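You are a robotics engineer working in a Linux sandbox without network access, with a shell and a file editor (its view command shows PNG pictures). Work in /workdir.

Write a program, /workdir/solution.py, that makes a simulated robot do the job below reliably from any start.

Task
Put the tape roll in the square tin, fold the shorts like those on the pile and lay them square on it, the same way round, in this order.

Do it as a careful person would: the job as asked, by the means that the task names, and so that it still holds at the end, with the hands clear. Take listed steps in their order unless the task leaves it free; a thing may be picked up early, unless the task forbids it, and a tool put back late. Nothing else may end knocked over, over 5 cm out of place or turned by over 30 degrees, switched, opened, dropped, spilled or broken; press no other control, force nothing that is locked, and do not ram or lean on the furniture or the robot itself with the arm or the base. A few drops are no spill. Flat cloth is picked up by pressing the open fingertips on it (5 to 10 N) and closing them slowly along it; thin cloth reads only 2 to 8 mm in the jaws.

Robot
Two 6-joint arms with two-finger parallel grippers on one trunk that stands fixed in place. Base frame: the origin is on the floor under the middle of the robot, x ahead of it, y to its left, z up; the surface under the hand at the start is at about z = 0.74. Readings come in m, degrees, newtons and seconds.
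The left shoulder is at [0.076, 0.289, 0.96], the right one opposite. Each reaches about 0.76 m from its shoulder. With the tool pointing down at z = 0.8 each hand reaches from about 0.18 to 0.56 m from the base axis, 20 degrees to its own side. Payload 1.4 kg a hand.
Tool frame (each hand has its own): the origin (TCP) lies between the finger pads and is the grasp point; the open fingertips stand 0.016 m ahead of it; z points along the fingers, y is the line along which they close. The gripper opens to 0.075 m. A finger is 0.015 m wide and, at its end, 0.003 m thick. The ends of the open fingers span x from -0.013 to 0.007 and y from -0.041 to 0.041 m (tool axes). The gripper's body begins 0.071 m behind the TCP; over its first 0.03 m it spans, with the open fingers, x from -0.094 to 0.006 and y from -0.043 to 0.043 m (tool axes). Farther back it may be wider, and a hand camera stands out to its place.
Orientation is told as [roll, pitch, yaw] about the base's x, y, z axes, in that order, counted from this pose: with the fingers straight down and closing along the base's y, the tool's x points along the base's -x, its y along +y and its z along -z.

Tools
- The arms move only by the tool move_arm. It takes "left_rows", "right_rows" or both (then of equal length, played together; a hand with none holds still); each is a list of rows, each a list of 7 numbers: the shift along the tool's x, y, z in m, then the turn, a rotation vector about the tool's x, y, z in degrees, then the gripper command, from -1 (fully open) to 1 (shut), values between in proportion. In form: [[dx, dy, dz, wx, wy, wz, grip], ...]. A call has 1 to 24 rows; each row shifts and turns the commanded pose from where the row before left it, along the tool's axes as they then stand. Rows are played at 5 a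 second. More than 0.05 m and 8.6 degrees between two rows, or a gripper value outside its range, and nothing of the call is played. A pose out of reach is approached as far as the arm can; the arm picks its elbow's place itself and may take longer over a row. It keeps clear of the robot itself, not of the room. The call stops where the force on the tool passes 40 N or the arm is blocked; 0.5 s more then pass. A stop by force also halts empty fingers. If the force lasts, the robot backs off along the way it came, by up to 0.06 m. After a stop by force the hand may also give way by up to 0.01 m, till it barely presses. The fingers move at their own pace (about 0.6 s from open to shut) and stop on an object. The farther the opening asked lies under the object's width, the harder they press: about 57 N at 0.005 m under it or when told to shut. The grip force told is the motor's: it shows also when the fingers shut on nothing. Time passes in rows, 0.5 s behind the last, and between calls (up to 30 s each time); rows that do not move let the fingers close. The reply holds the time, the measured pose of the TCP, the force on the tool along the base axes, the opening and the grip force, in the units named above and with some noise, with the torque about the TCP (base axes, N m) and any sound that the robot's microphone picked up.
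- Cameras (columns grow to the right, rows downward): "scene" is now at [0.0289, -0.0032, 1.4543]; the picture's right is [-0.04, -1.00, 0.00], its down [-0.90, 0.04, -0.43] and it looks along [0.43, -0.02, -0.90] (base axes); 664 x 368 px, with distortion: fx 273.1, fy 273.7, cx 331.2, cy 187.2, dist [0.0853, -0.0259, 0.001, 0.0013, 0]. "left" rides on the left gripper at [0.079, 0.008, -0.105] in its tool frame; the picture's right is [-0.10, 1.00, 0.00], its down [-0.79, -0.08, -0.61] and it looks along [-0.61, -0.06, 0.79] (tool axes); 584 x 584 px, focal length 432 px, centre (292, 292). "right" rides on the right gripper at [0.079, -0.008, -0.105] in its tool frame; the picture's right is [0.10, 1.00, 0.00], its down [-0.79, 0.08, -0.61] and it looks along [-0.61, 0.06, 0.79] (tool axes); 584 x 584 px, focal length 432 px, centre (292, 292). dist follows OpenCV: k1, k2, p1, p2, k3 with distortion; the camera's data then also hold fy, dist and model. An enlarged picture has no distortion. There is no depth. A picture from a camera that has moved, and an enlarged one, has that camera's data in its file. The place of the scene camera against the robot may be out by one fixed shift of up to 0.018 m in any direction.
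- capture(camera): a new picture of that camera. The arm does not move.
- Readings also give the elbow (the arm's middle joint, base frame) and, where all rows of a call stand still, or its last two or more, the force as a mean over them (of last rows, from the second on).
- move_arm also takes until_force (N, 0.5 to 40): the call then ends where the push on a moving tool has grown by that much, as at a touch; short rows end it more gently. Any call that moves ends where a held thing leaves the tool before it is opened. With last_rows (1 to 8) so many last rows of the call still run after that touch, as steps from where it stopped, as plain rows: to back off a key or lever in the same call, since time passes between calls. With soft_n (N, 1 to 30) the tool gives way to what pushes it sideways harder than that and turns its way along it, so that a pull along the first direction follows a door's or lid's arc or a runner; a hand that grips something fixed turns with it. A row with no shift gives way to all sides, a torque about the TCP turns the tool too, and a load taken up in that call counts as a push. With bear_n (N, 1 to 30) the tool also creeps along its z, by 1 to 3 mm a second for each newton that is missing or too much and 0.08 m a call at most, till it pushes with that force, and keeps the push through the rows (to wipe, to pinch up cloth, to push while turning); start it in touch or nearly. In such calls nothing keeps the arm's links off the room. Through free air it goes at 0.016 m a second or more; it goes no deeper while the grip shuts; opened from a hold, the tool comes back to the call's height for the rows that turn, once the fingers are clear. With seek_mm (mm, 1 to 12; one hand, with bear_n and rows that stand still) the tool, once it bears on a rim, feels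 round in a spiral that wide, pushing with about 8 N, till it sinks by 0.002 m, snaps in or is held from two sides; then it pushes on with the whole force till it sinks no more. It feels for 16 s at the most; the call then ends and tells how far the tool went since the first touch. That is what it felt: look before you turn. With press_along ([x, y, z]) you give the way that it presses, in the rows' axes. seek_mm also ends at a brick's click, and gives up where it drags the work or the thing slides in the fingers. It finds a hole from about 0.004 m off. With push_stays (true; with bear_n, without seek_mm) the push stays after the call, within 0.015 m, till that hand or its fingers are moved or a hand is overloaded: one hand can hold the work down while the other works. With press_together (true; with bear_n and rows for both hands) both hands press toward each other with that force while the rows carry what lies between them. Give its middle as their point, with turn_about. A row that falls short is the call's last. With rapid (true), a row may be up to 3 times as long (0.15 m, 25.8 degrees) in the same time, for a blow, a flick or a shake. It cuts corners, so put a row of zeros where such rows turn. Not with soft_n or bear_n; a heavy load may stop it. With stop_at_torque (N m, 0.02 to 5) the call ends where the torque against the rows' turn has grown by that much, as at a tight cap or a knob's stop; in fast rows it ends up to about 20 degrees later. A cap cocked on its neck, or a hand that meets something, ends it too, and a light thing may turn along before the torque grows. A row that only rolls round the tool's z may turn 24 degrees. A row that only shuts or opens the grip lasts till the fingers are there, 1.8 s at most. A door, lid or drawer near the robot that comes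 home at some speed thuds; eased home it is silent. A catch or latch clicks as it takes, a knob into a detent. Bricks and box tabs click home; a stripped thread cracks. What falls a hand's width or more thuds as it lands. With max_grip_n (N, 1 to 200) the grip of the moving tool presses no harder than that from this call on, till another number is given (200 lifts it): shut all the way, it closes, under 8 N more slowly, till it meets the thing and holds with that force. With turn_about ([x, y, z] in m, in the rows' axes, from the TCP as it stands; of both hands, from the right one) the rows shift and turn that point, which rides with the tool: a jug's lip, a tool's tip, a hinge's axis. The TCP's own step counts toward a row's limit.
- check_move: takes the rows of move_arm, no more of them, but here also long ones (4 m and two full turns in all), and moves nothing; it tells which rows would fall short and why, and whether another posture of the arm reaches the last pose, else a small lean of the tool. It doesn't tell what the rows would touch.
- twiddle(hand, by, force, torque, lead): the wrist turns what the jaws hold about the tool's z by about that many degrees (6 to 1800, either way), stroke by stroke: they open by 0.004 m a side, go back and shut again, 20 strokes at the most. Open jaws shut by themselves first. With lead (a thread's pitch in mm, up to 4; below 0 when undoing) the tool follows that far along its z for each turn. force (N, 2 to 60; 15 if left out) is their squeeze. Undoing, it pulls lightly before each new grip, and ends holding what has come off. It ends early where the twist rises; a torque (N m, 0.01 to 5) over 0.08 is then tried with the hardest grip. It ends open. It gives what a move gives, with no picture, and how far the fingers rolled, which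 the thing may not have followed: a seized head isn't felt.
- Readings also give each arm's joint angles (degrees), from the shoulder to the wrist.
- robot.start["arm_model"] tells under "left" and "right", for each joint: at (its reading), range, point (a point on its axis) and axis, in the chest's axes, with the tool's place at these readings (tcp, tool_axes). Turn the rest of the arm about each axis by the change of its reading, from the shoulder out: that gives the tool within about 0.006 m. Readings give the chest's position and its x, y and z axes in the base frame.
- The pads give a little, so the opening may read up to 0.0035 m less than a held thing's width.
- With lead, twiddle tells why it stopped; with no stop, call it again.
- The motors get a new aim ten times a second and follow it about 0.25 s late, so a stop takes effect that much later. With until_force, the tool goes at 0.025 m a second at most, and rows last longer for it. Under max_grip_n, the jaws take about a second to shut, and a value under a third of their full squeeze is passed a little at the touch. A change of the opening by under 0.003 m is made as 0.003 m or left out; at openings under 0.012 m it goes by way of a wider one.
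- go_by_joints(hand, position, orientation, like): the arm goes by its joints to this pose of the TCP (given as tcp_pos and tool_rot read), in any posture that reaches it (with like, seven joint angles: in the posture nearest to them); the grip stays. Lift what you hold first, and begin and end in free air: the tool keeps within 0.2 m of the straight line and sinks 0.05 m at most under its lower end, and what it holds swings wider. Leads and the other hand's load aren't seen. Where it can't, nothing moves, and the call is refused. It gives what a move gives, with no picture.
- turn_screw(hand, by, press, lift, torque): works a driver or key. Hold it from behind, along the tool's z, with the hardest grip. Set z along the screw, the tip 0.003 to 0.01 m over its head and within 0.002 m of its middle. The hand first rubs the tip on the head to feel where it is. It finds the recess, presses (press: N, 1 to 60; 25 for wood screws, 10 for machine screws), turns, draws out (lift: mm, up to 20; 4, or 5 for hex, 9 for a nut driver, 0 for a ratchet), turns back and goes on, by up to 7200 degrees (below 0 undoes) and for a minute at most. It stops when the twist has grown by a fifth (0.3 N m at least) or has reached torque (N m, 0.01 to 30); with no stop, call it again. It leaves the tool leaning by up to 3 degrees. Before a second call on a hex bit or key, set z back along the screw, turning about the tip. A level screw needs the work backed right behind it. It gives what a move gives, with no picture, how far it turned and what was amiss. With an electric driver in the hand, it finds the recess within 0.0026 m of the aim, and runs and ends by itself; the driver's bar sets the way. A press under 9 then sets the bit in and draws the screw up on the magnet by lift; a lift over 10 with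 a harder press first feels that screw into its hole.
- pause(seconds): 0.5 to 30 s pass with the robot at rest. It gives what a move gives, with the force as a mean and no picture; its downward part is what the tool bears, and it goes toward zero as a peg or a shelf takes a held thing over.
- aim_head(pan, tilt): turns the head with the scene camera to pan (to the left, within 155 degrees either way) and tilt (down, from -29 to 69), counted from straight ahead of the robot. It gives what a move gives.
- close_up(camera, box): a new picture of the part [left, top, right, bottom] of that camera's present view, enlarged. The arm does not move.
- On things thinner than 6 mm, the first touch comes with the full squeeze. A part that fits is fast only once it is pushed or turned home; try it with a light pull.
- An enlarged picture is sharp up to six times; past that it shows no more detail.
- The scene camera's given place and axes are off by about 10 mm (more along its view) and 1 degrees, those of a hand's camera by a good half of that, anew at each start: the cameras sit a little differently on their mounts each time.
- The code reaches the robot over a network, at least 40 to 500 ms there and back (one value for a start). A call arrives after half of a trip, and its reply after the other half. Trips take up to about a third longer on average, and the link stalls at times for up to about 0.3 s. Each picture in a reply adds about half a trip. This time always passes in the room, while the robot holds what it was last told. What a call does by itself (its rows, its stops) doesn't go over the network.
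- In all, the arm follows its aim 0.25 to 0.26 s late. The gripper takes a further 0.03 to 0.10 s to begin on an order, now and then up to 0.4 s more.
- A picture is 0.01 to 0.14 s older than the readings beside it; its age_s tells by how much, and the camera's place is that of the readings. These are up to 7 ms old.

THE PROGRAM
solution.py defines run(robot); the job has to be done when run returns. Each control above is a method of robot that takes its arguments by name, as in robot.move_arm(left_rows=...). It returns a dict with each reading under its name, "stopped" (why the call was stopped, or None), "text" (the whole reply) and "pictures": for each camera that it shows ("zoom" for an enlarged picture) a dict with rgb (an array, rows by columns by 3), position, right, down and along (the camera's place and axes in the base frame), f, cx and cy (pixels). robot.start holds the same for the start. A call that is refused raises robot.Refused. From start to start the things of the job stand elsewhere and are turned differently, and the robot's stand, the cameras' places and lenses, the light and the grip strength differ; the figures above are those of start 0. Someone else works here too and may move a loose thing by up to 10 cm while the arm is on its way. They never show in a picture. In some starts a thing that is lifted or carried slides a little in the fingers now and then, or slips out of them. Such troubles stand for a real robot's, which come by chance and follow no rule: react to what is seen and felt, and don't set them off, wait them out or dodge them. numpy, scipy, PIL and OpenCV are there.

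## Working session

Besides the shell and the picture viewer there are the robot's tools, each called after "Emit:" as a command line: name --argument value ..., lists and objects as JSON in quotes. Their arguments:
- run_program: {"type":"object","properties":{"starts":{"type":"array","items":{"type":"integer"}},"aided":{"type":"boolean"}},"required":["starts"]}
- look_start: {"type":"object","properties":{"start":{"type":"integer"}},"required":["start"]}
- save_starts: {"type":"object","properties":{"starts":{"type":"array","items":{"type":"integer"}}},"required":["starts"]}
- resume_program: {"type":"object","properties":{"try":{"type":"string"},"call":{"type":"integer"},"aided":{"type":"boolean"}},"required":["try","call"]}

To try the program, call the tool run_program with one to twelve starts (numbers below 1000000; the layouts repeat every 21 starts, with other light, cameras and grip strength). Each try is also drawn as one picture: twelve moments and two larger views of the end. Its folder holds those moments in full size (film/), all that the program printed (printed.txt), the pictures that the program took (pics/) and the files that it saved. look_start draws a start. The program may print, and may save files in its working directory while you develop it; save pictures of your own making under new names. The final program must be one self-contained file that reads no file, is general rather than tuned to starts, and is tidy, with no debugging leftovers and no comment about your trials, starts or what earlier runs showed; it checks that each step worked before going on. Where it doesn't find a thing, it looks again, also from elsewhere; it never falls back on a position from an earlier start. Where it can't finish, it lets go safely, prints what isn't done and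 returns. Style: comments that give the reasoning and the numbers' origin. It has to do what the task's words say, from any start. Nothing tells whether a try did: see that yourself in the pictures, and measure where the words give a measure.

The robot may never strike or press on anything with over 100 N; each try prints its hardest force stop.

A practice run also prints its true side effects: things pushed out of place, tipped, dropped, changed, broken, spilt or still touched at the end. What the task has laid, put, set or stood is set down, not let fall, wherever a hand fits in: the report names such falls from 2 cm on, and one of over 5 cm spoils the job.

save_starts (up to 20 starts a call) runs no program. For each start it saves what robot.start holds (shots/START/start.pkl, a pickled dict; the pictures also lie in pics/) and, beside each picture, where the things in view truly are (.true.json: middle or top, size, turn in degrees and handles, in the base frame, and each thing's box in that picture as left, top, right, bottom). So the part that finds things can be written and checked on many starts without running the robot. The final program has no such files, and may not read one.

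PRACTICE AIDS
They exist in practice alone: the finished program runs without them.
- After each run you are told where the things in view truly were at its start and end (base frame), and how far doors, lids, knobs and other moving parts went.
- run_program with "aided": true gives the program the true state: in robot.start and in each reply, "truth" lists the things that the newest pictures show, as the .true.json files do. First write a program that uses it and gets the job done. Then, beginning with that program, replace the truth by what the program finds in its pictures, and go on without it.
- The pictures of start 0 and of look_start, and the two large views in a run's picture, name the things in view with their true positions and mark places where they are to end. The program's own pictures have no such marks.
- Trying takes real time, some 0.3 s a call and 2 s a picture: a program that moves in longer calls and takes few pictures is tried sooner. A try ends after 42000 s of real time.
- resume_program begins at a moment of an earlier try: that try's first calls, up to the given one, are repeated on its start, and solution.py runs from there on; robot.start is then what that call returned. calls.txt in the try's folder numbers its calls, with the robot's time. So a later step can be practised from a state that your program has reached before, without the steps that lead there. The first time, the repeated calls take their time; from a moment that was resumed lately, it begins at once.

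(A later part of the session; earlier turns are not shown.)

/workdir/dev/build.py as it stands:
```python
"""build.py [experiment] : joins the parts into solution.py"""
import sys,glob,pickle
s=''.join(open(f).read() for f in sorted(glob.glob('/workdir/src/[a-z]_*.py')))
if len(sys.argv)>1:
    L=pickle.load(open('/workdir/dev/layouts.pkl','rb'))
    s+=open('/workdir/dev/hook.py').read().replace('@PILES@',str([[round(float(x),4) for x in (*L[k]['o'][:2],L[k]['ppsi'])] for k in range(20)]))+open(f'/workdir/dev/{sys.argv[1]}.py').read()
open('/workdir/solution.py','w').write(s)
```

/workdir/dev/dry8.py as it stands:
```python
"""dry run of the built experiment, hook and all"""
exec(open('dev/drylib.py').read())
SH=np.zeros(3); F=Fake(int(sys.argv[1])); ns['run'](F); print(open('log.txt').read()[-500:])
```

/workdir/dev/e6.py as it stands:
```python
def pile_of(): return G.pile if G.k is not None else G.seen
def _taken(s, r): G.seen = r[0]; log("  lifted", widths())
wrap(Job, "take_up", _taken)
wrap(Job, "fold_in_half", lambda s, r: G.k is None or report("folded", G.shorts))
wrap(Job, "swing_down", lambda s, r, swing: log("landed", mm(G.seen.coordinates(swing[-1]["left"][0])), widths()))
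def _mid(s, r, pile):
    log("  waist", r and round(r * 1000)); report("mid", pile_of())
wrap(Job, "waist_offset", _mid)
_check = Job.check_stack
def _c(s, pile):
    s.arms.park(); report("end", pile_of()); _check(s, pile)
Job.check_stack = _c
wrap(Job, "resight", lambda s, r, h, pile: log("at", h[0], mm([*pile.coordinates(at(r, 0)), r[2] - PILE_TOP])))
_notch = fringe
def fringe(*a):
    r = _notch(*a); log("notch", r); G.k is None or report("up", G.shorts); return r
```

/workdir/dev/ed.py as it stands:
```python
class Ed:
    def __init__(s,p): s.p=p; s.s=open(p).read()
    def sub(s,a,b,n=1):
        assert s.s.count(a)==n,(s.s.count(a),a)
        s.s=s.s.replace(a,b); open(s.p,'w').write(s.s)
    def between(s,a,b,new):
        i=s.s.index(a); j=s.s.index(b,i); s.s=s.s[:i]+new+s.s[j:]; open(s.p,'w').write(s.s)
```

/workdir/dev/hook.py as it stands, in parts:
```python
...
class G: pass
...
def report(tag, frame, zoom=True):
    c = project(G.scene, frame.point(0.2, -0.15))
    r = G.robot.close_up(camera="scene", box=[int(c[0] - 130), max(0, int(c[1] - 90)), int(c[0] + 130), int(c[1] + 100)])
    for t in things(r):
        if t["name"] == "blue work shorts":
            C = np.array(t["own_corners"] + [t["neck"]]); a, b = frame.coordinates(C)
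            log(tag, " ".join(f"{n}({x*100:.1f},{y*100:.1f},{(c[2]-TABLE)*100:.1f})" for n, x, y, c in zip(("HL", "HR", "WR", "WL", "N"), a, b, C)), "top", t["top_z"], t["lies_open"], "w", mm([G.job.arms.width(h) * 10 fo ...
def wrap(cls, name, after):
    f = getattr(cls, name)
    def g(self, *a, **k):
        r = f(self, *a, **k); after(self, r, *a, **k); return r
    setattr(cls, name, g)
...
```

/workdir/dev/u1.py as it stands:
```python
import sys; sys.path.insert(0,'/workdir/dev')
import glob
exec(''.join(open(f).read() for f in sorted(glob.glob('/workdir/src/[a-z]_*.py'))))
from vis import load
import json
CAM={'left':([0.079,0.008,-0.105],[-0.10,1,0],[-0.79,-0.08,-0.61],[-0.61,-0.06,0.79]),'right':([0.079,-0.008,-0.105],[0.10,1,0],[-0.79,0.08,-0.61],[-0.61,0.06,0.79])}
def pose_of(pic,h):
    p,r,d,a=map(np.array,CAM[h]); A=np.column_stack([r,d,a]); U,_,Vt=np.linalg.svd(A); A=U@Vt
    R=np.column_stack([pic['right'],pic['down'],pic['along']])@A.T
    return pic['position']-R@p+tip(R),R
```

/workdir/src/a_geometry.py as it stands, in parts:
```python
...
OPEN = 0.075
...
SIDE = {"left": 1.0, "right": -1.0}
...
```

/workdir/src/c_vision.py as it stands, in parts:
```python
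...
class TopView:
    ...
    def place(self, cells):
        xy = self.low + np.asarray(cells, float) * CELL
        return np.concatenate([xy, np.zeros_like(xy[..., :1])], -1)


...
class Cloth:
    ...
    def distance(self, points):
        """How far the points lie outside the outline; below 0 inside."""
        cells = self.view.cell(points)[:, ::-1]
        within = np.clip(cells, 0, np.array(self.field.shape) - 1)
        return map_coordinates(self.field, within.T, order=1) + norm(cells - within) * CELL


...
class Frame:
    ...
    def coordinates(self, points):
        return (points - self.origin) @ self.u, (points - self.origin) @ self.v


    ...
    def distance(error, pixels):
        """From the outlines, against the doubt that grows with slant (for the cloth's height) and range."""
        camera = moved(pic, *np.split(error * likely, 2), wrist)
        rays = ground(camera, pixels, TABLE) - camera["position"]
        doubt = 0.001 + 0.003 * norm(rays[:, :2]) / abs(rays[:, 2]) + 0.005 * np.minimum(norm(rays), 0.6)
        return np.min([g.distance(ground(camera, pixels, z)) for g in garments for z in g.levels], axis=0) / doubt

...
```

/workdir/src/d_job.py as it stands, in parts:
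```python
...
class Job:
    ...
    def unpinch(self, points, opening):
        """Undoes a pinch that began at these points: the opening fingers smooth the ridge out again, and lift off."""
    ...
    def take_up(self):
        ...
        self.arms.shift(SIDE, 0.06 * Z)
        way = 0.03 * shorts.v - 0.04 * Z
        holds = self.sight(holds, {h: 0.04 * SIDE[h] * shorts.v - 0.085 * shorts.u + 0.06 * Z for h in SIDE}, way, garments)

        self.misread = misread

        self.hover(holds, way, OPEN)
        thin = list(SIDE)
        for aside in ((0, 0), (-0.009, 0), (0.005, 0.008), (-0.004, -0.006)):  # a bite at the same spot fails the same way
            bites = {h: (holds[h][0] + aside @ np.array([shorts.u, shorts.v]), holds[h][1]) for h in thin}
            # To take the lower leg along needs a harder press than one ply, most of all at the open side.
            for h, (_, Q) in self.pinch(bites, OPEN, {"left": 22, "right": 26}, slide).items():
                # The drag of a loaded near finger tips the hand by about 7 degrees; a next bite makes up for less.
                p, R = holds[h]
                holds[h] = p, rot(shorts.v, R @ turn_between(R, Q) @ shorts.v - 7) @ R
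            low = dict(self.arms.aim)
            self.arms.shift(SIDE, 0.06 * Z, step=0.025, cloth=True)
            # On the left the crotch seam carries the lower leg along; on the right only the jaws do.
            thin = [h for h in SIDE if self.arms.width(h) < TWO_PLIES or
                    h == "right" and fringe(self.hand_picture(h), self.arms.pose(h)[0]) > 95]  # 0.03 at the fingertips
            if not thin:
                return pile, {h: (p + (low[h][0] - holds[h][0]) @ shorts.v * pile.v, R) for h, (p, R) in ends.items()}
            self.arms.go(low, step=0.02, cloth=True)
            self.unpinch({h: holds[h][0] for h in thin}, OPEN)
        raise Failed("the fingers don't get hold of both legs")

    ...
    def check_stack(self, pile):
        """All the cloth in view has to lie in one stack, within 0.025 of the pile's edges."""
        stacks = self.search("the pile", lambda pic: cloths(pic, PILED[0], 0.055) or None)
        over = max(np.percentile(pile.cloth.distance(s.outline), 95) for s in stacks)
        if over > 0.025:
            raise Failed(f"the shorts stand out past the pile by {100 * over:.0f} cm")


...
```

```bash
cd /workdir && cp -r src old/src_034 && python - <<'E'
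exec(open('dev/ed.py').read())
e=Ed('src/d_job.py')
e.sub('''        over = max(np.percentile(pile.cloth.distance(s.outline), 95) for s in stacks)
''','''        # The drag may have taken the pile along; 0.05 is as far as a thing may be out of place.
        slid = np.clip(-min(pile.coordinates(s.outline)[0].min() for s in stacks), 0, 0.05)
        over = max(np.percentile(pile.cloth.distance(s.outline + slid * pile.u), 95) for s in stacks)
''')
E
cat dev/hook.py; cat dev/e6.py > dev/e11.py; cat >> dev/e11.py <<'E'
_pinch = Job.pinch
def _weak(s, poses, opening, forces, slide=0.0):
    if len(poses) == 2 and not getattr(G, "weak", 0):
        G.weak = 1; forces = {"left": 22, "right": 9}
    return _pinch(s, poses, opening, forces, slide)
Job.pinch = _weak
wrap(Job, "unpinch", lambda s, r, *a: report("undone", G.shorts))
E
python dev/build.py e11 && timeout 500 python dev/dry8.py 12 | tail -8
```

```text
# ==== development only
import sys, pickle, builtins, time, traceback
LOG = open('log.txt', 'w')
def log(*a): builtins.print(*a, file=LOG, flush=True)
HEMS = [[0.2965, 0.1975], [0.2695, 0.2555], [0.275, 0.2665], [0.214, 0.186], [0.2865, 0.2805], [0.2135, 0.282], [0.2965, 0.16], [0.277, 0.29], [0.246, 0.276], [0.187, 0.174], [0.271, 0.274], [0.255, 0.306], [0.306, 0.226], [0.194, 0.1845], [0.282, 0.234], [0.2935, 0.173], [0.212, 0.1665], [0.243, 0.248], [0.2285, 0.203], [0.2945, 0.293]]
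PILES = @PILES@
def things(r):
    t = r.get("truth", []); return t["things"] if isinstance(t, dict) else t
def mm(v): return "(" + ",".join(f"{1000*x:.0f}" for x in v) + ")"
class G: pass
def setup(robot):
    G.robot = robot; G.k = None
    if not things(robot.start): log("pile ?"); return
    t = [t for t in things(robot.start) if t["name"] == "blue work shorts"][0]; C = np.array(t["own_corners"])
    hem = at((C[0] + C[1]) / 2, 0); G.k = int(np.argmin([norm(hem[:2] - q) for q in HEMS]))
    G.shorts = Frame(None, hem, heading_of((C[2] + C[3]) / 2 - hem)); x, y, a = PILES[G.k]; G.pile = Frame(None, np.array([x, y, 0]), a)
    log("pile", G.k, x, y, a)
def report(tag, frame, zoom=True):
    c = project(G.scene, frame.point(0.2, -0.15))
    r = G.robot.close_up(camera="scene", box=[int(c[0] - 130), max(0, int(c[1] - 90)), int(c[0] + 130), int(c[1] + 100)])
    for t in things(r):
        if t["name"] == "blue work shorts":
            C = np.array(t["own_corners"] + [t["neck"]]); a, b = frame.coordinates(C)
            log(tag, " ".join(f"{n}({x*100:.1f},{y*100:.1f},{(c[2]-TABLE)*100:.1f})" for n, x, y, c in zip(("HL", "HR", "WR", "WL", "N"), a, b, C)), "top", t["top_z"], t["lies_open"], "w", mm([G.job.arms.width(h) * 10 for h in SIDE]))
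def wrap(cls, name, after):
    f = getattr(cls, name)
    def g(self, *a, **k):
        r = f(self, *a, **k); after(self, r, *a, **k); return r
    setattr(cls, name, g)
def _play(self, r, paths, **k):
    if not r: log("  PLAY failed", round(self.reply["time"], 1), self.reply["stopped"], [(k, v) for k, v in self.reply.items() if "reach" in k])
wrap(Arms, "play", _play)
wrap(Job, "sight", lambda s, r, P, *a: log("  sight", *[h[0] + mm(p - P[h][0]) + mm(P[h][1] @ turn_between(P[h][1], R) / 1000) for h, (p, R) in r.items()]))
wrap(Job, "check_cameras", lambda s, r: log("  mount", round(s.scene_error[0] * 1000), np.degrees(s.scene_error[1]).round(1), {h[0]: mm(v) for h, v in s.mount.items()}))
wrap(Job, "pick_tape", lambda s, r, *a: log("  pick", r, mm(s.arms.pose("right")[0]), s.arms.width("right")))
wrap(Job, "place_tape", lambda s, r, *a: log("  place", mm(s.arms.pose("right")[0]), s.arms.width("right"), s.arms.reply["time"]))
wrap(Job, "pinch", lambda s, r, poses, *a: log("  pinch", *[f"{h[0]} w={s.arms.width(h)*1000:.1f} d={mm(r[h][0]-p)} r={np.round(R@turn_between(R,r[h][1])).astype(int)}" for h, (p, R) in poses.items()]))
_locate = locate
def locate(pic, point, R, garments, **k):
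    r = _locate(pic, point, R, garments, **k); log("    re" if k else "    locate", None if r is None else mm(r[0] - point)); return r
class Spy:
    def __init__(s, r): s.r = r; s.t = 0
    def pause(s, **k):
        r = s.r.pause(**k); s.t = r['time'] * (r['time'] > 5); return r
    def __getattr__(s, n): return getattr(s.r, n)
    def move_arm(s, **k):
        r = s.r.move_arm(**k)
        if getattr(s, "t", 0) and k.get("rapid"): log("    rapid", len(k["left_rows"]), round(r["time"] - s.t, 2))
        s.t = 0
        if r["stopped"]: log("    stop", round(r["time"], 1), r["stopped"][:70])
        return r
wrap(Job, "scene_picture", lambda s, r: setattr(G, "scene", r))
wrap(Job, "withdraw", lambda s, r: log("  withdraw", round(s.arms.reply["time"]), *[sys.exc_info()[1]] * (sys.exc_info()[1] is not None)))
_init = Job.__init__
def _i(s, robot):
    setup(robot); G.job = s; _init(s, Spy(robot))
Job.__init__ = _i
def widths(): return mm([G.job.arms.width(h) * 10 for h in SIDE])

_run = run
def run(robot):
    try: _run(robot)
    except Exception as x: log(traceback.format_exc()); print("EXCEPTION", repr(x))
  lifted (140,140)
    rapid 6 2.0
landed (68,-8) (140,140)
at l (53,3,26)
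at r (42,-258,26)
at l (32,3,22)
at r (21,-258,22)
```

Emit:
run_program --starts '[234,236,241,242,244,245,247,248]' --aided true

```text
start 234: the program ran to its end; ended at 158 s after 99 calls; force stops 0; side effects: none; picture: runs/035_start234/film.png
truly, at the start (base frame, m): tape roll middle [0.3, -0.24, 0.749], turned 80.0 degrees; tin top [0.298, -0.38, 0.744], turned -93.0 degrees; blue work shorts middle [0.451, 0.173, 0.743], its own corners (two of the hem, then the upper outer ends) [[0.231, 0.503, 0.747], [0.197, -0.131, 0.746], [0.682, -0.038, 0.747], [0.703, 0.354, 0.751]], the middle of its top edge [0.693, 0.16, 0.742], 100% lying open; square tin middle [0.298, -0.38, 0.755], turned -93.0 degrees; folded work shorts middle [0.597, -0.317, 0.764], turned -87.0 degrees; folded work shorts middle [0.592, -0.326, 0.748], turned -89.0 degrees
truly, at the end (base frame, m): tape roll middle [0.297, -0.386, 0.753], turned 90.0 degrees; tin top [0.298, -0.38, 0.744], turned -93.0 degrees; blue work shorts middle [0.585, -0.294, 0.781], its own corners (two of the hem, then the upper outer ends) [[0.632, -0.474, 0.772], [0.663, -0.459, 0.775], [0.759, -0.332, 0.768], [0.737, -0.336, 0.793]], the middle of its top edge [0.729, -0.15, 0.793], 33% lying open; square tin middle [0.298, -0.38, 0.755], turned -93.0 degrees

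start 236: the program ran to its end; ended at 148 s after 95 calls; force stops 0; side effects: none; picture: runs/035_start236/film.png
truly, at the start (base frame, m): tape roll middle [0.34, -0.171, 0.749], turned -3.0 degrees; tin top [0.303, -0.283, 0.744], turned -93.0 degrees; blue work shorts middle [0.451, 0.271, 0.743], its own corners (two of the hem, then the upper outer ends) [[0.228, 0.599, 0.747], [0.199, -0.035, 0.746], [0.683, 0.062, 0.747], [0.701, 0.454, 0.751]], the middle of its top edge [0.693, 0.26, 0.742], 100% lying open; square tin middle [0.303, -0.283, 0.755], turned -93.0 degrees; folded work shorts middle [0.58, -0.226, 0.764], turned -104.0 degrees; folded work shorts middle [0.576, -0.228, 0.748], turned -107.0 degrees
truly, at the end (base frame, m): tape roll middle [0.298, -0.286, 0.753], turned -42.0 degrees; tin top [0.303, -0.283, 0.744], turned -93.0 degrees; blue work shorts middle [0.56, -0.207, 0.781], its own corners (two of the hem, then the upper outer ends) [[0.526, -0.368, 0.771], [0.559, -0.398, 0.762], [0.737, -0.271, 0.774], [0.696, -0.287, 0.784]], the middle of its top edge [0.739, -0.101, 0.797], 33% lying open; front end shield middle [0.378, -0.837, 0.754], turned -93.0 degrees; square tin middle [0.303, -0.283, 0.755], turned -93.0 degrees

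start 241: the program ran to its end; ended at 167 s after 99 calls; force stops 0; side effects: none; picture: runs/035_start241/film.png
truly, at the start (base frame, m): tape roll middle [0.368, -0.15, 0.749], turned -148.0 degrees; tin top [0.363, -0.29, 0.744], turned -92.0 degrees; blue work shorts middle [0.509, 0.264, 0.743], its own corners (two of the hem, then the upper outer ends) [[0.284, 0.591, 0.747], [0.258, -0.043, 0.746], [0.742, 0.056, 0.747], [0.757, 0.449, 0.751]], the middle of its top edge [0.75, 0.254, 0.742], 100% lying open; square tin middle [0.363, -0.29, 0.755], turned -92.0 degrees; folded work shorts middle [0.617, -0.246, 0.764], turned -84.0 degrees; folded work shorts middle [0.612, -0.254, 0.748], turned -86.0 degrees
truly, at the end (base frame, m): tape roll middle [0.363, -0.291, 0.753], turned -135.0 degrees; tin top [0.363, -0.29, 0.744], turned -92.0 degrees; blue work shorts middle [0.596, -0.232, 0.782], its own corners (two of the hem, then the upper outer ends) [[0.654, -0.386, 0.773], [0.672, -0.395, 0.777], [0.771, -0.283, 0.775], [0.743, -0.266, 0.79]], the middle of its top edge [0.742, -0.088, 0.781], 32% lying open; square tin middle [0.363, -0.29, 0.755], turned -92.0 degrees

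start 242: the program ran to its end; ended at 155 s after 101 calls; force stops 0; side effects: none; picture: runs/035_start242/film.png
truly, at the start (base frame, m): tape roll middle [0.395, -0.055, 0.749], turned 36.0 degrees; tin top [0.382, -0.251, 0.744], turned -89.0 degrees; blue work shorts middle [0.493, 0.312, 0.743], its own corners (two of the hem, then the upper outer ends) [[0.248, 0.623, 0.747], [0.262, -0.011, 0.746], [0.739, 0.119, 0.747], [0.73, 0.511, 0.751]], the middle of its top edge [0.735, 0.317, 0.742], 100% lying open; square tin middle [0.382, -0.251, 0.755], turned -89.0 degrees; folded work shorts middle [0.623, -0.182, 0.764], turned -78.0 degrees; folded work shorts middle [0.62, -0.189, 0.748], turned -81.0 degrees
truly, at the end (base frame, m): tape roll middle [0.381, -0.251, 0.753], turned 30.0 degrees; tin top [0.382, -0.251, 0.744], turned -89.0 degrees; blue work shorts middle [0.596, -0.175, 0.781], its own corners (two of the hem, then the upper outer ends) [[0.623, -0.329, 0.774], [0.715, -0.331, 0.781], [0.774, -0.166, 0.777], [0.749, -0.181, 0.792]], the middle of its top edge [0.702, 0.002, 0.795], 34% lying open

start 244: the program ran to its end; ended at 157 s after 109 calls; force stops 0; side effects: none; picture: runs/035_start244/film.png
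truly, at the start (base frame, m): tape roll middle [0.353, -0.149, 0.749], turned -175.0 degrees; tin top [0.352, -0.365, 0.744], turned -85.0 degrees; blue work shorts middle [0.431, 0.203, 0.743], its own corners (two of the hem, then the upper outer ends) [[0.169, 0.501, 0.747], [0.219, -0.132, 0.746], [0.688, 0.024, 0.747], [0.656, 0.416, 0.751]], the middle of its top edge [0.672, 0.222, 0.742], 100% lying open; square tin middle [0.352, -0.365, 0.755], turned -85.0 degrees; folded work shorts middle [0.61, -0.281, 0.764], turned -69.0 degrees; folded work shorts middle [0.605, -0.285, 0.748], turned -72.0 degrees
truly, at the end (base frame, m): tape roll middle [0.356, -0.373, 0.753], turned 127.0 degrees; tin top [0.355, -0.367, 0.744], turned -86.0 degrees; blue work shorts middle [0.588, -0.272, 0.781], its own corners (two of the hem, then the upper outer ends) [[0.667, -0.391, 0.773], [0.717, -0.416, 0.78], [0.757, -0.244, 0.775], [0.742, -0.263, 0.786]], the middle of its top edge [0.669, -0.094, 0.802], 32% lying open; square tin middle [0.355, -0.367, 0.755], turned -86.0 degrees

start 245: the program ran to its end; ended at 184 s after 103 calls; force stops 0; side effects: none; picture: runs/035_start245/film.png
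truly, at the start (base frame, m): tape roll middle [0.359, -0.195, 0.749], turned -102.0 degrees; tin top [0.397, -0.326, 0.744], turned -90.0 degrees; blue work shorts middle [0.52, 0.234, 0.743], its own corners (two of the hem, then the upper outer ends) [[0.282, 0.551, 0.747], [0.282, -0.083, 0.746], [0.762, 0.035, 0.747], [0.761, 0.428, 0.751]], the middle of its top edge [0.762, 0.234, 0.742], 100% lying open; square tin middle [0.397, -0.326, 0.755], turned -90.0 degrees; folded work shorts middle [0.636, -0.265, 0.764], turned -80.0 degrees; folded work shorts middle [0.633, -0.272, 0.748], turned -82.0 degrees
truly, at the end (base frame, m): tape roll middle [0.398, -0.325, 0.753], turned -108.0 degrees; tin top [0.397, -0.326, 0.744], turned -90.0 degrees; blue work shorts middle [0.612, -0.265, 0.781], its own corners (two of the hem, then the upper outer ends) [[0.669, -0.426, 0.748], [0.697, -0.443, 0.748], [0.79, -0.248, 0.773], [0.763, -0.274, 0.787]], the middle of its top edge [0.713, -0.089, 0.797], 33% lying open; square tin middle [0.397, -0.326, 0.755], turned -90.0 degrees

start 247: the program ran to its end; ended at 136 s after 89 calls; force stops 0; side effects: none; picture: runs/035_start247/film.png
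truly, at the start (base frame, m): tape roll middle [0.304, -0.264, 0.749], turned 5.0 degrees; tin top [0.284, -0.401, 0.744], turned -94.0 degrees; blue work shorts middle [0.449, 0.148, 0.743], its own corners (two of the hem, then the upper outer ends) [[0.236, 0.483, 0.747], [0.188, -0.15, 0.746], [0.675, -0.068, 0.747], [0.704, 0.324, 0.751]], the middle of its top edge [0.69, 0.13, 0.742], 100% lying open; square tin middle [0.284, -0.401, 0.755], turned -94.0 degrees; folded work shorts middle [0.541, -0.319, 0.764], turned -93.0 degrees; folded work shorts middle [0.532, -0.333, 0.748], turned -96.0 degrees
truly, at the end (base frame, m): tape roll middle [0.289, -0.402, 0.753], turned 7.0 degrees; tin top [0.284, -0.401, 0.744], turned -94.0 degrees; blue work shorts middle [0.527, -0.297, 0.781], its own corners (two of the hem, then the upper outer ends) [[0.576, -0.478, 0.773], [0.6, -0.474, 0.779], [0.682, -0.356, 0.775], [0.657, -0.358, 0.788]], the middle of its top edge [0.675, -0.174, 0.796], 32% lying open; square tin middle [0.284, -0.401, 0.755], turned -94.0 degrees

start 248: the program ran to its end; ended at 188 s after 100 calls; force stops 0; side effects: none; picture: runs/035_start248/film.png
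truly, at the start (base frame, m): tape roll middle [0.328, -0.203, 0.749], turned -157.0 degrees; tin top [0.268, -0.323, 0.744], turned -99.0 degrees; blue work shorts middle [0.478, 0.21, 0.743], its own corners (two of the hem, then the upper outer ends) [[0.293, 0.561, 0.747], [0.193, -0.065, 0.746], [0.685, -0.024, 0.747], [0.747, 0.365, 0.751]], the middle of its top edge [0.717, 0.172, 0.742], 100% lying open; square tin middle [0.268, -0.323, 0.755], turned -99.0 degrees; folded work shorts middle [0.573, -0.285, 0.764], turned -89.0 degrees; folded work shorts middle [0.569, -0.292, 0.748], turned -92.0 degrees
truly, at the end (base frame, m): tape roll middle [0.272, -0.326, 0.753], turned -170.0 degrees; tin top [0.268, -0.323, 0.744], turned -99.0 degrees; blue work shorts middle [0.556, -0.273, 0.782], its own corners (two of the hem, then the upper outer ends) [[0.571, -0.45, 0.76], [0.611, -0.459, 0.773], [0.737, -0.302, 0.769], [0.709, -0.327, 0.785]], the middle of its top edge [0.708, -0.14, 0.802], 33% lying open; square tin middle [0.268, -0.323, 0.755], turned -99.0 degrees; front end shield middle [0.28, -0.882, 0.754], turned -99.0 degrees
```

```bash
cd /workdir && for d in runs/035_start*; do echo == ${d##*start}; grep -E "pinch l.* r w|pinch r|notch|^up|^undone|^end|stop|^folded" $d/log.txt | sed -E 's/ top .*//; s/ WL\([^)]*\)//'; done; python dev/piles.py 035 -1 4 0.001
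```

```text
== 234
folded HL(0.6,-32.4,1.6) HR(0.2,-31.8,0.2) WR(48.0,-19.5,0.6) N(47.0,-1.0,3.1)
  pinch l w=8.6 d=(9,-7,7) r=[-4  7  1] r w=3.9 d=(2,2,3) r=[1 8 0]
notch 39.84971769034255
up HL(4.4,-31.5,1.6) HR(2.9,-31.1,0.5) WR(46.0,-19.8,0.5) N(44.5,-1.3,3.6)
end HL(15.8,-30.9,3.2) HR(19.0,-29.5,3.5) WR(29.2,-17.4,2.8) N(27.2,1.0,5.3)
== 236
folded HL(0.4,-31.5,2.1) HR(0.2,-31.8,0.2) WR(47.8,-19.2,0.5) N(46.9,-0.5,2.6)
  pinch l w=8.5 d=(23,-5,-2) r=[-1  3  0] r w=4.7 d=(12,3,1) r=[1 5 1]
notch 148.12157169028418
up HL(4.5,-29.6,1.9) HR(1.1,-28.8,0.3) WR(46.8,-18.8,0.5) N(45.3,-0.1,2.3)
undone HL(4.7,-29.6,1.8) HR(1.3,-28.6,0.2) WR(46.8,-18.8,0.5) N(45.4,0.2,2.0)
  pinch r w=8.3 d=(0,-1,-6) r=[0 8 0]
notch 60.67124524847005
up HL(9.0,-31.6,1.4) HR(4.9,-30.5,0.8) WR(46.4,-18.9,0.5) N(45.0,-0.9,2.4)
end HL(11.2,-30.4,3.1) HR(15.1,-32.5,2.2) WR(29.3,-15.8,3.4) N(25.3,0.7,5.7)
== 241
folded HL(0.9,-29.7,1.8) HR(0.1,-31.8,0.2) WR(48.0,-19.6,0.5) N(47.6,0.3,0.5)
  pinch l w=6.1 d=(7,-6,2) r=[-3  7  2] r w=2.9 d=(1,4,2) r=[0 8 0]
notch 163.0
up HL(3.4,-28.4,1.9) HR(0.4,-30.0,1.0) WR(47.2,-18.5,0.6) N(44.9,1.1,1.1)
undone HL(3.0,-27.5,2.0) HR(1.0,-29.8,0.9) WR(47.3,-18.5,0.5) N(44.9,1.1,1.0)
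  pinch r w=6.1 d=(0,-0,-6) r=[1 9 0]
notch 39.293765408777
up HL(5.9,-29.3,2.1) HR(5.2,-31.4,1.1) WR(45.6,-20.0,0.5) N(44.9,-0.3,1.1)
end HL(15.2,-29.6,3.3) HR(16.9,-30.7,3.7) WR(28.0,-20.7,3.5) N(27.4,-1.0,4.1)
== 242
folded HL(-0.4,-30.4,1.9) HR(0.3,-31.7,0.2) WR(47.8,-19.4,0.5) N(47.5,-0.5,1.9)
  pinch l w=7.6 d=(20,-2,-0) r=[-3  3  1] r w=3.2 d=(11,1,-0) r=[0 6 0]
notch 172.23530416264836
up HL(4.1,-28.9,1.8) HR(1.0,-28.8,0.3) WR(47.1,-18.3,0.6) N(45.3,0.1,2.3)
undone HL(4.1,-29.2,1.7) HR(1.2,-28.6,0.2) WR(47.1,-18.2,0.5) N(45.3,0.3,2.1)
  pinch r w=8.6 d=(6,-3,-7) r=[-1  7  0]
notch 11.0
up HL(8.1,-29.9,2.8) HR(2.6,-29.6,0.3) WR(46.4,-18.6,0.5) N(45.1,-0.1,2.3)
end HL(10.1,-29.3,3.4) HR(19.1,-31.4,4.1) WR(28.3,-16.5,3.7) N(24.8,1.4,5.5)
== 244
folded HL(0.1,-32.2,1.8) HR(0.3,-31.8,0.1) WR(47.8,-19.4,0.5) N(47.5,-0.8,2.2)
  pinch l w=5.7 d=(10,-4,1) r=[-3  6  0] r w=2.1 d=(30,3,4) r=[0 1 0]
undone HL(1.9,-29.8,1.7) HR(0.4,-29.8,0.2) WR(46.4,-17.6,0.5) N(43.7,0.9,2.2)
  pinch r w=7.5 d=(2,-1,-7) r=[0 8 1]
notch 37.33630940518894
up HL(5.5,-30.6,2.5) HR(3.0,-31.1,0.4) WR(45.1,-18.7,0.5) N(43.6,-0.7,2.6)
end HL(14.8,-27.2,3.3) HR(18.6,-31.3,4.0) WR(28.4,-16.6,3.5) N(25.4,0.6,6.2)
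== 245
folded HL(0.7,-32.8,1.6) HR(0.4,-31.8,0.2) WR(47.9,-19.3,0.5) N(47.5,-0.6,2.0)
  pinch l w=7.5 d=(14,-3,-2) r=[-3  5  1] r w=3.1 d=(9,0,2) r=[0 6 0]
notch 183.04371062672436
up HL(3.3,-31.0,1.8) HR(0.8,-30.4,0.3) WR(47.1,-17.9,0.6) N(44.5,0.1,2.7)
undone HL(3.2,-31.3,1.7) HR(0.8,-30.2,0.3) WR(47.1,-17.9,0.5) N(44.5,0.5,2.3)
  pinch r w=6.8 d=(-3,-1,-7) r=[0 9 0]
notch 47.0
up HL(6.0,-31.8,1.8) HR(3.6,-31.6,0.2) WR(46.0,-18.9,0.5) N(44.3,-1.3,2.8)
end HL(13.5,-31.8,0.8) HR(16.0,-33.9,0.8) WR(28.7,-16.5,3.3) N(24.0,0.6,5.7)
== 247
folded HL(1.2,-32.5,1.6) HR(0.2,-31.8,0.2) WR(47.9,-19.3,0.6) N(47.1,-0.5,2.5)
  pinch l w=6.1 d=(19,-4,1) r=[-2  4  0] r w=4.3 d=(13,2,6) r=[1 5 0]
notch 74.0
up HL(4.7,-30.3,2.1) HR(3.2,-31.4,0.9) WR(46.3,-19.8,0.6) N(45.6,-0.7,2.2)
end HL(17.6,-30.9,3.3) HR(20.0,-30.4,3.9) WR(27.5,-18.1,3.5) N(25.8,0.0,5.6)
== 248
    stop 75.8 stopped in row 16 (left hand): the held thing left the tool; the comma
folded HL(0.7,-31.9,1.9) HR(0.1,-31.8,0.2) WR(48.1,-19.7,0.4) N(47.6,-0.7,2.1)
  pinch l w=4.5 d=(12,-5,0) r=[-2  6  2] r w=6.0 d=(10,-1,-0) r=[1 5 1]
notch 172.14238292762187
up HL(3.6,-30.3,2.1) HR(0.9,-30.7,0.6) WR(47.1,-18.8,0.4) N(45.4,-0.6,2.6)
undone HL(3.8,-30.7,1.9) HR(0.9,-30.4,0.4) WR(47.2,-18.8,0.4) N(45.4,-0.2,2.2)
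  pinch r w=7.8 d=(-3,-1,-6) r=[1 8 1]
notch 54.037024344425184
up HL(7.3,-32.3,1.6) HR(3.9,-31.9,0.4) WR(46.6,-19.1,0.4) N(45.3,-1.3,2.8)
end HL(12.6,-31.5,2.0) HR(16.5,-32.5,3.3) WR(29.4,-17.0,2.9) N(26.8,-0.8,6.2)
```

View /workdir/m0.png

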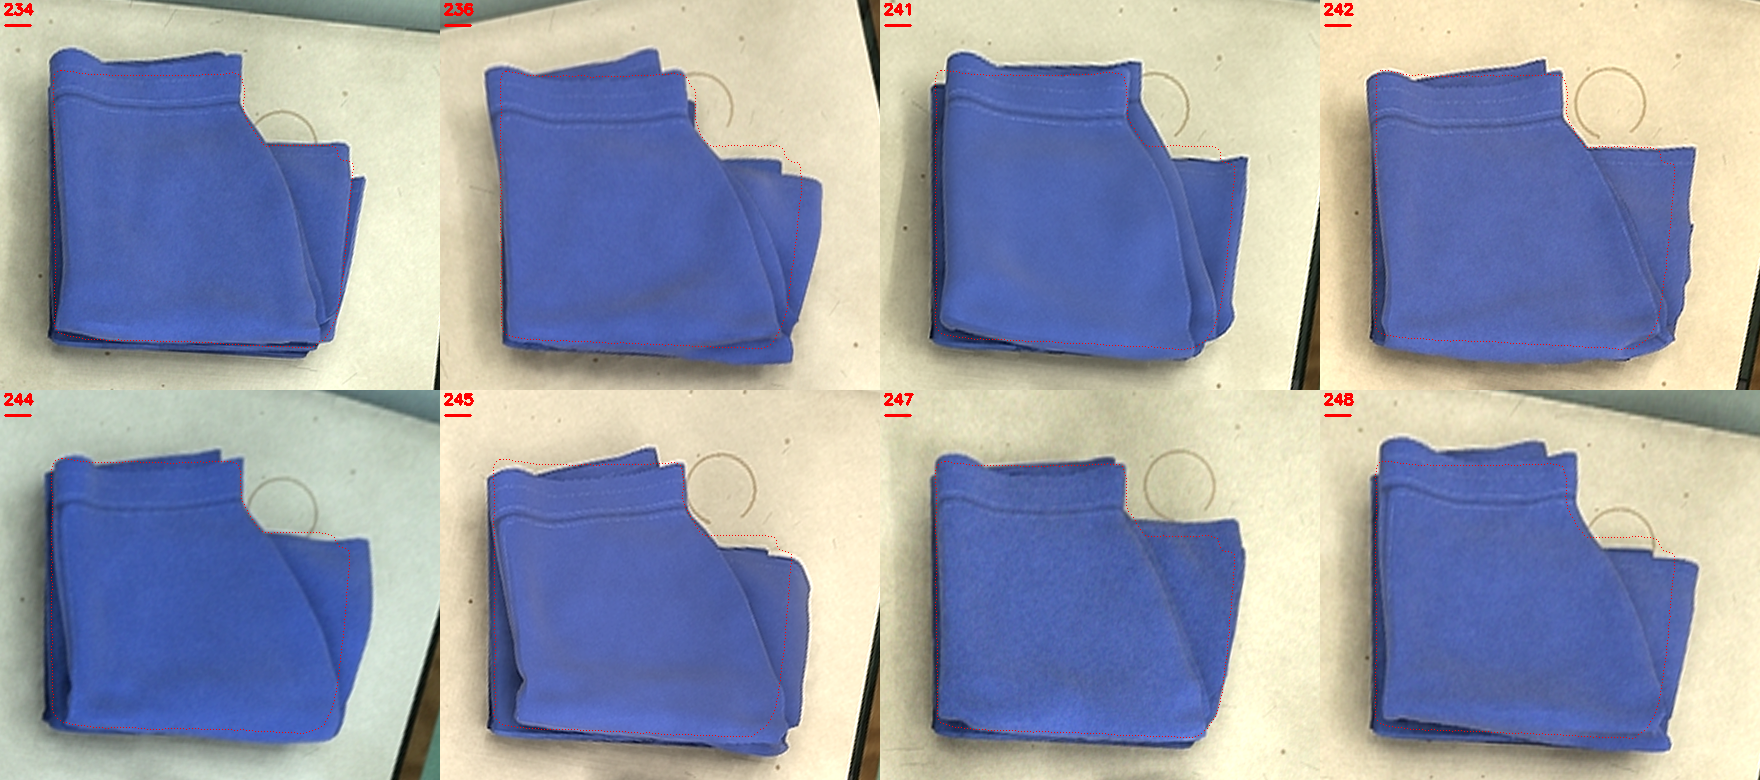

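```bash
cd /workdir && python - <<'E'
exec(open('dev/ed.py').read())
e=Ed('src/d_job.py')
e.sub('''        for aside in ((0, 0), (-0.009, 0), (0.005, 0.008), (-0.004, -0.006)):  # a bite at the same spot fails the same way
            bites = {h: (holds[h][0] + aside @ np.array([shorts.u, shorts.v]), holds[h][1]) for h in thin}
''','''        # A bite that fails leaves a ridge and draws the edge in, so the next ones lie beyond it and farther in.
        for beyond, inward in ((0, 0), (0.008, 0.008), (0.002, 0.014), (0.014, 0.012)):
            bites = {h: (holds[h][0] + beyond * shorts.u - inward * SIDE[h] * shorts.v, holds[h][1]) for h in thin}
''')
e.sub('''self.unpinch({h: holds[h][0] for h in thin}, OPEN)''','''self.unpinch({h: holds[h][0] + beyond * shorts.u for h in thin}, OPEN)''')
E
python dev/build.py e11 && timeout 500 python dev/dry8.py 12 | tail -3
```

```text
at l (32,3,22)
at r (21,-258,22)
```

Emit:
run_program --starts '[236,241,242,244,245,248]' --aided true

```text
start 236: the program ran to its end; ended at 152 s after 95 calls; force stops 0; side effects: none; picture: runs/036_start236/film.png
truly, at the start (base frame, m): tape roll middle [0.34, -0.171, 0.749], turned -3.0 degrees; tin top [0.303, -0.283, 0.744], turned -93.0 degrees; blue work shorts middle [0.451, 0.271, 0.743], its own corners (two of the hem, then the upper outer ends) [[0.228, 0.599, 0.747], [0.199, -0.035, 0.746], [0.683, 0.062, 0.747], [0.701, 0.454, 0.751]], the middle of its top edge [0.693, 0.26, 0.742], 100% lying open; square tin middle [0.303, -0.283, 0.755], turned -93.0 degrees; folded work shorts middle [0.58, -0.226, 0.764], turned -104.0 degrees; folded work shorts middle [0.576, -0.228, 0.748], turned -107.0 degrees
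truly, at the end (base frame, m): tape roll middle [0.302, -0.285, 0.753], turned -42.0 degrees; tin top [0.303, -0.283, 0.744], turned -93.0 degrees; blue work shorts middle [0.57, -0.192, 0.781], its own corners (two of the hem, then the upper outer ends) [[0.567, -0.363, 0.773], [0.613, -0.374, 0.783], [0.718, -0.294, 0.773], [0.672, -0.306, 0.785]], the middle of its top edge [0.75, -0.134, 0.799], 33% lying open; front end shield middle [0.378, -0.837, 0.754], turned -93.0 degrees; square tin middle [0.303, -0.283, 0.755], turned -93.0 degrees

start 241: the program ran to its end; ended at 142 s after 90 calls; force stops 0; side effects: none; picture: runs/036_start241/film.png
truly, at the start (base frame, m): tape roll middle [0.368, -0.15, 0.749], turned -148.0 degrees; tin top [0.363, -0.29, 0.744], turned -92.0 degrees; blue work shorts middle [0.509, 0.264, 0.743], its own corners (two of the hem, then the upper outer ends) [[0.284, 0.591, 0.747], [0.258, -0.043, 0.746], [0.742, 0.056, 0.747], [0.757, 0.449, 0.751]], the middle of its top edge [0.75, 0.254, 0.742], 100% lying open; square tin middle [0.363, -0.29, 0.755], turned -92.0 degrees; folded work shorts middle [0.617, -0.246, 0.764], turned -84.0 degrees; folded work shorts middle [0.612, -0.254, 0.748], turned -86.0 degrees
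truly, at the end (base frame, m): tape roll middle [0.365, -0.288, 0.753], turned -134.0 degrees; tin top [0.363, -0.29, 0.744], turned -92.0 degrees; blue work shorts middle [0.601, -0.227, 0.781], its own corners (two of the hem, then the upper outer ends) [[0.682, -0.394, 0.774], [0.704, -0.382, 0.781], [0.768, -0.255, 0.773], [0.742, -0.276, 0.788]], the middle of its top edge [0.727, -0.085, 0.798], 32% lying open; square tin middle [0.363, -0.29, 0.755], turned -92.0 degrees

start 242: the program ran to its end; ended at 143 s after 95 calls; force stops 0; side effects: none; picture: runs/036_start242/film.png
truly, at the start (base frame, m): tape roll middle [0.395, -0.055, 0.749], turned 36.0 degrees; tin top [0.382, -0.251, 0.744], turned -89.0 degrees; blue work shorts middle [0.493, 0.312, 0.743], its own corners (two of the hem, then the upper outer ends) [[0.248, 0.623, 0.747], [0.262, -0.011, 0.746], [0.739, 0.119, 0.747], [0.73, 0.511, 0.751]], the middle of its top edge [0.735, 0.317, 0.742], 100% lying open; square tin middle [0.382, -0.251, 0.755], turned -89.0 degrees; folded work shorts middle [0.623, -0.182, 0.764], turned -78.0 degrees; folded work shorts middle [0.62, -0.189, 0.748], turned -81.0 degrees
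truly, at the end (base frame, m): tape roll middle [0.382, -0.253, 0.753], turned 30.0 degrees; tin top [0.382, -0.251, 0.744], turned -89.0 degrees; blue work shorts middle [0.602, -0.167, 0.781], its own corners (two of the hem, then the upper outer ends) [[0.698, -0.326, 0.775], [0.71, -0.321, 0.789], [0.778, -0.165, 0.775], [0.747, -0.189, 0.788]], the middle of its top edge [0.709, -0.004, 0.798], 32% lying open

start 244: the program ran to its end; ended at 161 s after 111 calls; force stops 0; side effects: none; picture: runs/036_start244/film.png
truly, at the start (base frame, m): tape roll middle [0.353, -0.149, 0.749], turned -175.0 degrees; tin top [0.352, -0.365, 0.744], turned -85.0 degrees; blue work shorts middle [0.431, 0.203, 0.743], its own corners (two of the hem, then the upper outer ends) [[0.169, 0.501, 0.747], [0.219, -0.132, 0.746], [0.688, 0.024, 0.747], [0.656, 0.416, 0.751]], the middle of its top edge [0.672, 0.222, 0.742], 100% lying open; square tin middle [0.352, -0.365, 0.755], turned -85.0 degrees; folded work shorts middle [0.61, -0.281, 0.764], turned -69.0 degrees; folded work shorts middle [0.605, -0.285, 0.748], turned -72.0 degrees
truly, at the end (base frame, m): tape roll middle [0.356, -0.373, 0.753], turned 126.0 degrees; tin top [0.355, -0.367, 0.744], turned -86.0 degrees; blue work shorts middle [0.58, -0.267, 0.781], its own corners (two of the hem, then the upper outer ends) [[0.692, -0.408, 0.778], [0.728, -0.378, 0.783], [0.747, -0.264, 0.777], [0.714, -0.312, 0.787]], the middle of its top edge [0.683, -0.123, 0.801], 32% lying open; square tin middle [0.355, -0.367, 0.755], turned -86.0 degrees

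start 245: the program ran to its end; ended at 178 s after 100 calls; force stops 0; side effects: none; picture: runs/036_start245/film.png
truly, at the start (base frame, m): tape roll middle [0.359, -0.195, 0.749], turned -102.0 degrees; tin top [0.397, -0.326, 0.744], turned -90.0 degrees; blue work shorts middle [0.52, 0.234, 0.743], its own corners (two of the hem, then the upper outer ends) [[0.282, 0.551, 0.747], [0.282, -0.083, 0.746], [0.762, 0.035, 0.747], [0.761, 0.428, 0.751]], the middle of its top edge [0.762, 0.234, 0.742], 100% lying open; square tin middle [0.397, -0.326, 0.755], turned -90.0 degrees; folded work shorts middle [0.636, -0.265, 0.764], turned -80.0 degrees; folded work shorts middle [0.633, -0.272, 0.748], turned -82.0 degrees
truly, at the end (base frame, m): tape roll middle [0.399, -0.325, 0.753], turned -107.0 degrees; tin top [0.397, -0.326, 0.744], turned -90.0 degrees; blue work shorts middle [0.614, -0.255, 0.781], its own corners (two of the hem, then the upper outer ends) [[0.696, -0.416, 0.773], [0.722, -0.411, 0.78], [0.784, -0.274, 0.775], [0.764, -0.274, 0.79]], the middle of its top edge [0.732, -0.091, 0.792], 32% lying open; square tin middle [0.397, -0.326, 0.755], turned -90.0 degrees

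start 248: the program ran to its end; ended at 222 s after 108 calls; force stops 0; side effects: none; picture: runs/036_start248/film.png
truly, at the start (base frame, m): tape roll middle [0.328, -0.203, 0.749], turned -157.0 degrees; tin top [0.268, -0.323, 0.744], turned -99.0 degrees; blue work shorts middle [0.478, 0.21, 0.743], its own corners (two of the hem, then the upper outer ends) [[0.293, 0.561, 0.747], [0.193, -0.065, 0.746], [0.685, -0.024, 0.747], [0.747, 0.365, 0.751]], the middle of its top edge [0.717, 0.172, 0.742], 100% lying open; square tin middle [0.268, -0.323, 0.755], turned -99.0 degrees; folded work shorts middle [0.573, -0.285, 0.764], turned -89.0 degrees; folded work shorts middle [0.569, -0.292, 0.748], turned -92.0 degrees
truly, at the end (base frame, m): tape roll middle [0.273, -0.325, 0.753], turned -156.0 degrees; tin top [0.268, -0.323, 0.744], turned -99.0 degrees; blue work shorts middle [0.549, -0.272, 0.781], its own corners (two of the hem, then the upper outer ends) [[0.575, -0.396, 0.774], [0.628, -0.444, 0.777], [0.711, -0.345, 0.774], [0.697, -0.325, 0.791]], the middle of its top edge [0.709, -0.147, 0.781], 33% lying open; square tin middle [0.268, -0.323, 0.755], turned -99.0 degrees; front end shield middle [0.28, -0.882, 0.754], turned -99.0 degrees
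```

```bash
cd /workdir && for d in runs/036_start*; do echo == ${d##*start}; grep -E "pinch l.* r w|pinch r|notch|^up|^end|stop|^folded|withdraw .* [a-z]" $d/log.txt | sed -E 's/ top .*//; s/ WL\([^)]*\)//'; done; python dev/piles.py 036 -1 3 0.001
```

```text
== 236
folded HL(0.5,-31.2,2.2) HR(0.1,-31.8,0.2) WR(48.0,-19.6,0.4) N(47.4,-0.7,2.3)
  pinch l w=7.0 d=(11,-5,3) r=[-2  5  1] r w=3.0 d=(8,2,2) r=[0 6 1]
notch 152.26621424334422
up HL(3.4,-28.4,2.4) HR(0.9,-29.7,0.4) WR(46.8,-18.7,0.5) N(44.9,-0.4,2.6)
  pinch r w=7.3 d=(1,-1,-5) r=[0 7 0]
notch 26.0
up HL(6.4,-29.7,2.3) HR(2.1,-30.0,0.4) WR(45.9,-19.2,0.5) N(44.4,-1.6,2.8)
end HL(15.1,-28.9,3.3) HR(19.8,-28.9,4.3) WR(28.0,-18.5,3.3) N(27.1,-2.2,5.9)
== 241
folded HL(0.4,-32.1,1.7) HR(0.1,-31.8,0.1) WR(47.9,-19.4,0.4) N(47.3,-0.5,2.1)
  pinch l w=7.4 d=(14,-6,2) r=[-3  5  1] r w=4.2 d=(16,3,1) r=[0 4 0]
notch 46.17358552246078
up HL(4.4,-30.5,1.5) HR(3.1,-30.4,0.4) WR(46.1,-19.3,0.5) N(45.0,-1.3,2.7)
end HL(17.9,-30.7,3.4) HR(20.2,-29.8,4.1) WR(28.1,-17.9,3.3) N(26.0,-0.5,5.8)
== 242
folded HL(0.1,-30.7,1.6) HR(0.2,-31.8,0.2) WR(48.0,-19.6,0.5) N(47.5,-0.2,1.6)
  pinch l w=7.6 d=(20,-4,-1) r=[-3  3  1] r w=4.3 d=(10,2,1) r=[0 5 0]
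notch 84.0
up HL(4.8,-29.8,1.6) HR(4.4,-30.8,0.3) WR(46.9,-19.1,0.5) N(45.4,-0.6,2.4)
end HL(17.5,-30.6,3.5) HR(18.8,-30.3,4.9) WR(28.8,-16.5,3.5) N(25.4,0.7,5.8)
== 244
folded HL(0.2,-31.0,1.7) HR(0.5,-31.7,0.2) WR(47.5,-19.0,0.5) N(47.3,-0.2,1.7)
  pinch l w=8.6 d=(10,-5,-1) r=[-3  6  0] r w=3.1 d=(27,3,3) r=[0 2 0]
notch 175.38529014715002
up HL(3.7,-29.5,1.8) HR(0.5,-29.5,0.5) WR(46.3,-17.8,0.7) N(44.1,0.4,2.5)
  pinch r w=8.1 d=(6,1,-8) r=[0 7 1]
notch 63.198101237299845
up HL(6.6,-31.2,1.3) HR(2.6,-30.1,0.9) WR(45.1,-18.6,0.6) N(43.6,-1.3,2.9)
end HL(16.5,-29.7,3.8) HR(21.0,-28.1,4.3) WR(26.7,-18.1,3.7) N(25.7,-2.6,6.1)
== 245
folded HL(0.9,-31.5,2.3) HR(0.4,-31.8,0.2) WR(47.9,-19.1,0.6) N(47.4,0.0,1.7)
  pinch l w=8.5 d=(17,-2,2) r=[-3  5  1] r w=7.5 d=(11,1,4) r=[0 6 0]
notch 166.37307474468338
up HL(3.9,-29.4,2.2) HR(1.0,-28.9,0.3) WR(46.9,-18.5,0.6) N(45.4,0.5,1.8)
  pinch r w=6.1 d=(2,-3,-6) r=[0 8 0]
notch 32.0
up HL(6.5,-31.3,1.6) HR(3.7,-30.0,0.7) WR(46.3,-18.9,0.6) N(45.3,0.2,1.9)
end HL(16.4,-31.3,3.3) HR(19.0,-31.2,4.0) WR(27.6,-18.9,3.5) N(25.9,0.0,5.2)
== 248
folded HL(1.4,-30.5,2.4) HR(0.1,-31.8,0.3) WR(48.1,-19.7,0.5) N(47.6,0.1,0.9)
  pinch l w=8.4 d=(18,-7,6) r=[-3  5  2] r w=4.2 d=(11,2,4) r=[2 5 1]
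notch 148.00337833982033
up HL(5.3,-28.7,2.2) HR(1.1,-28.6,0.4) WR(46.8,-19.2,0.5) N(45.5,0.5,1.2)
  pinch r w=5.7 d=(-3,1,-2) r=[2 8 1]
notch 150.05332385522155
up HL(5.2,-28.6,2.2) HR(1.0,-28.5,0.4) WR(46.6,-19.1,0.5) N(45.3,0.0,1.7)
  pinch r w=7.8 d=(1,1,-2) r=[2 7 0]
notch 54.0
up HL(8.6,-29.4,2.5) HR(3.8,-30.0,0.2) WR(45.1,-20.3,0.5) N(44.9,-0.8,1.5)
end HL(13.1,-26.1,3.4) HR(18.3,-31.0,3.7) WR(26.8,-21.3,3.4) N(26.9,-1.5,4.1)
```

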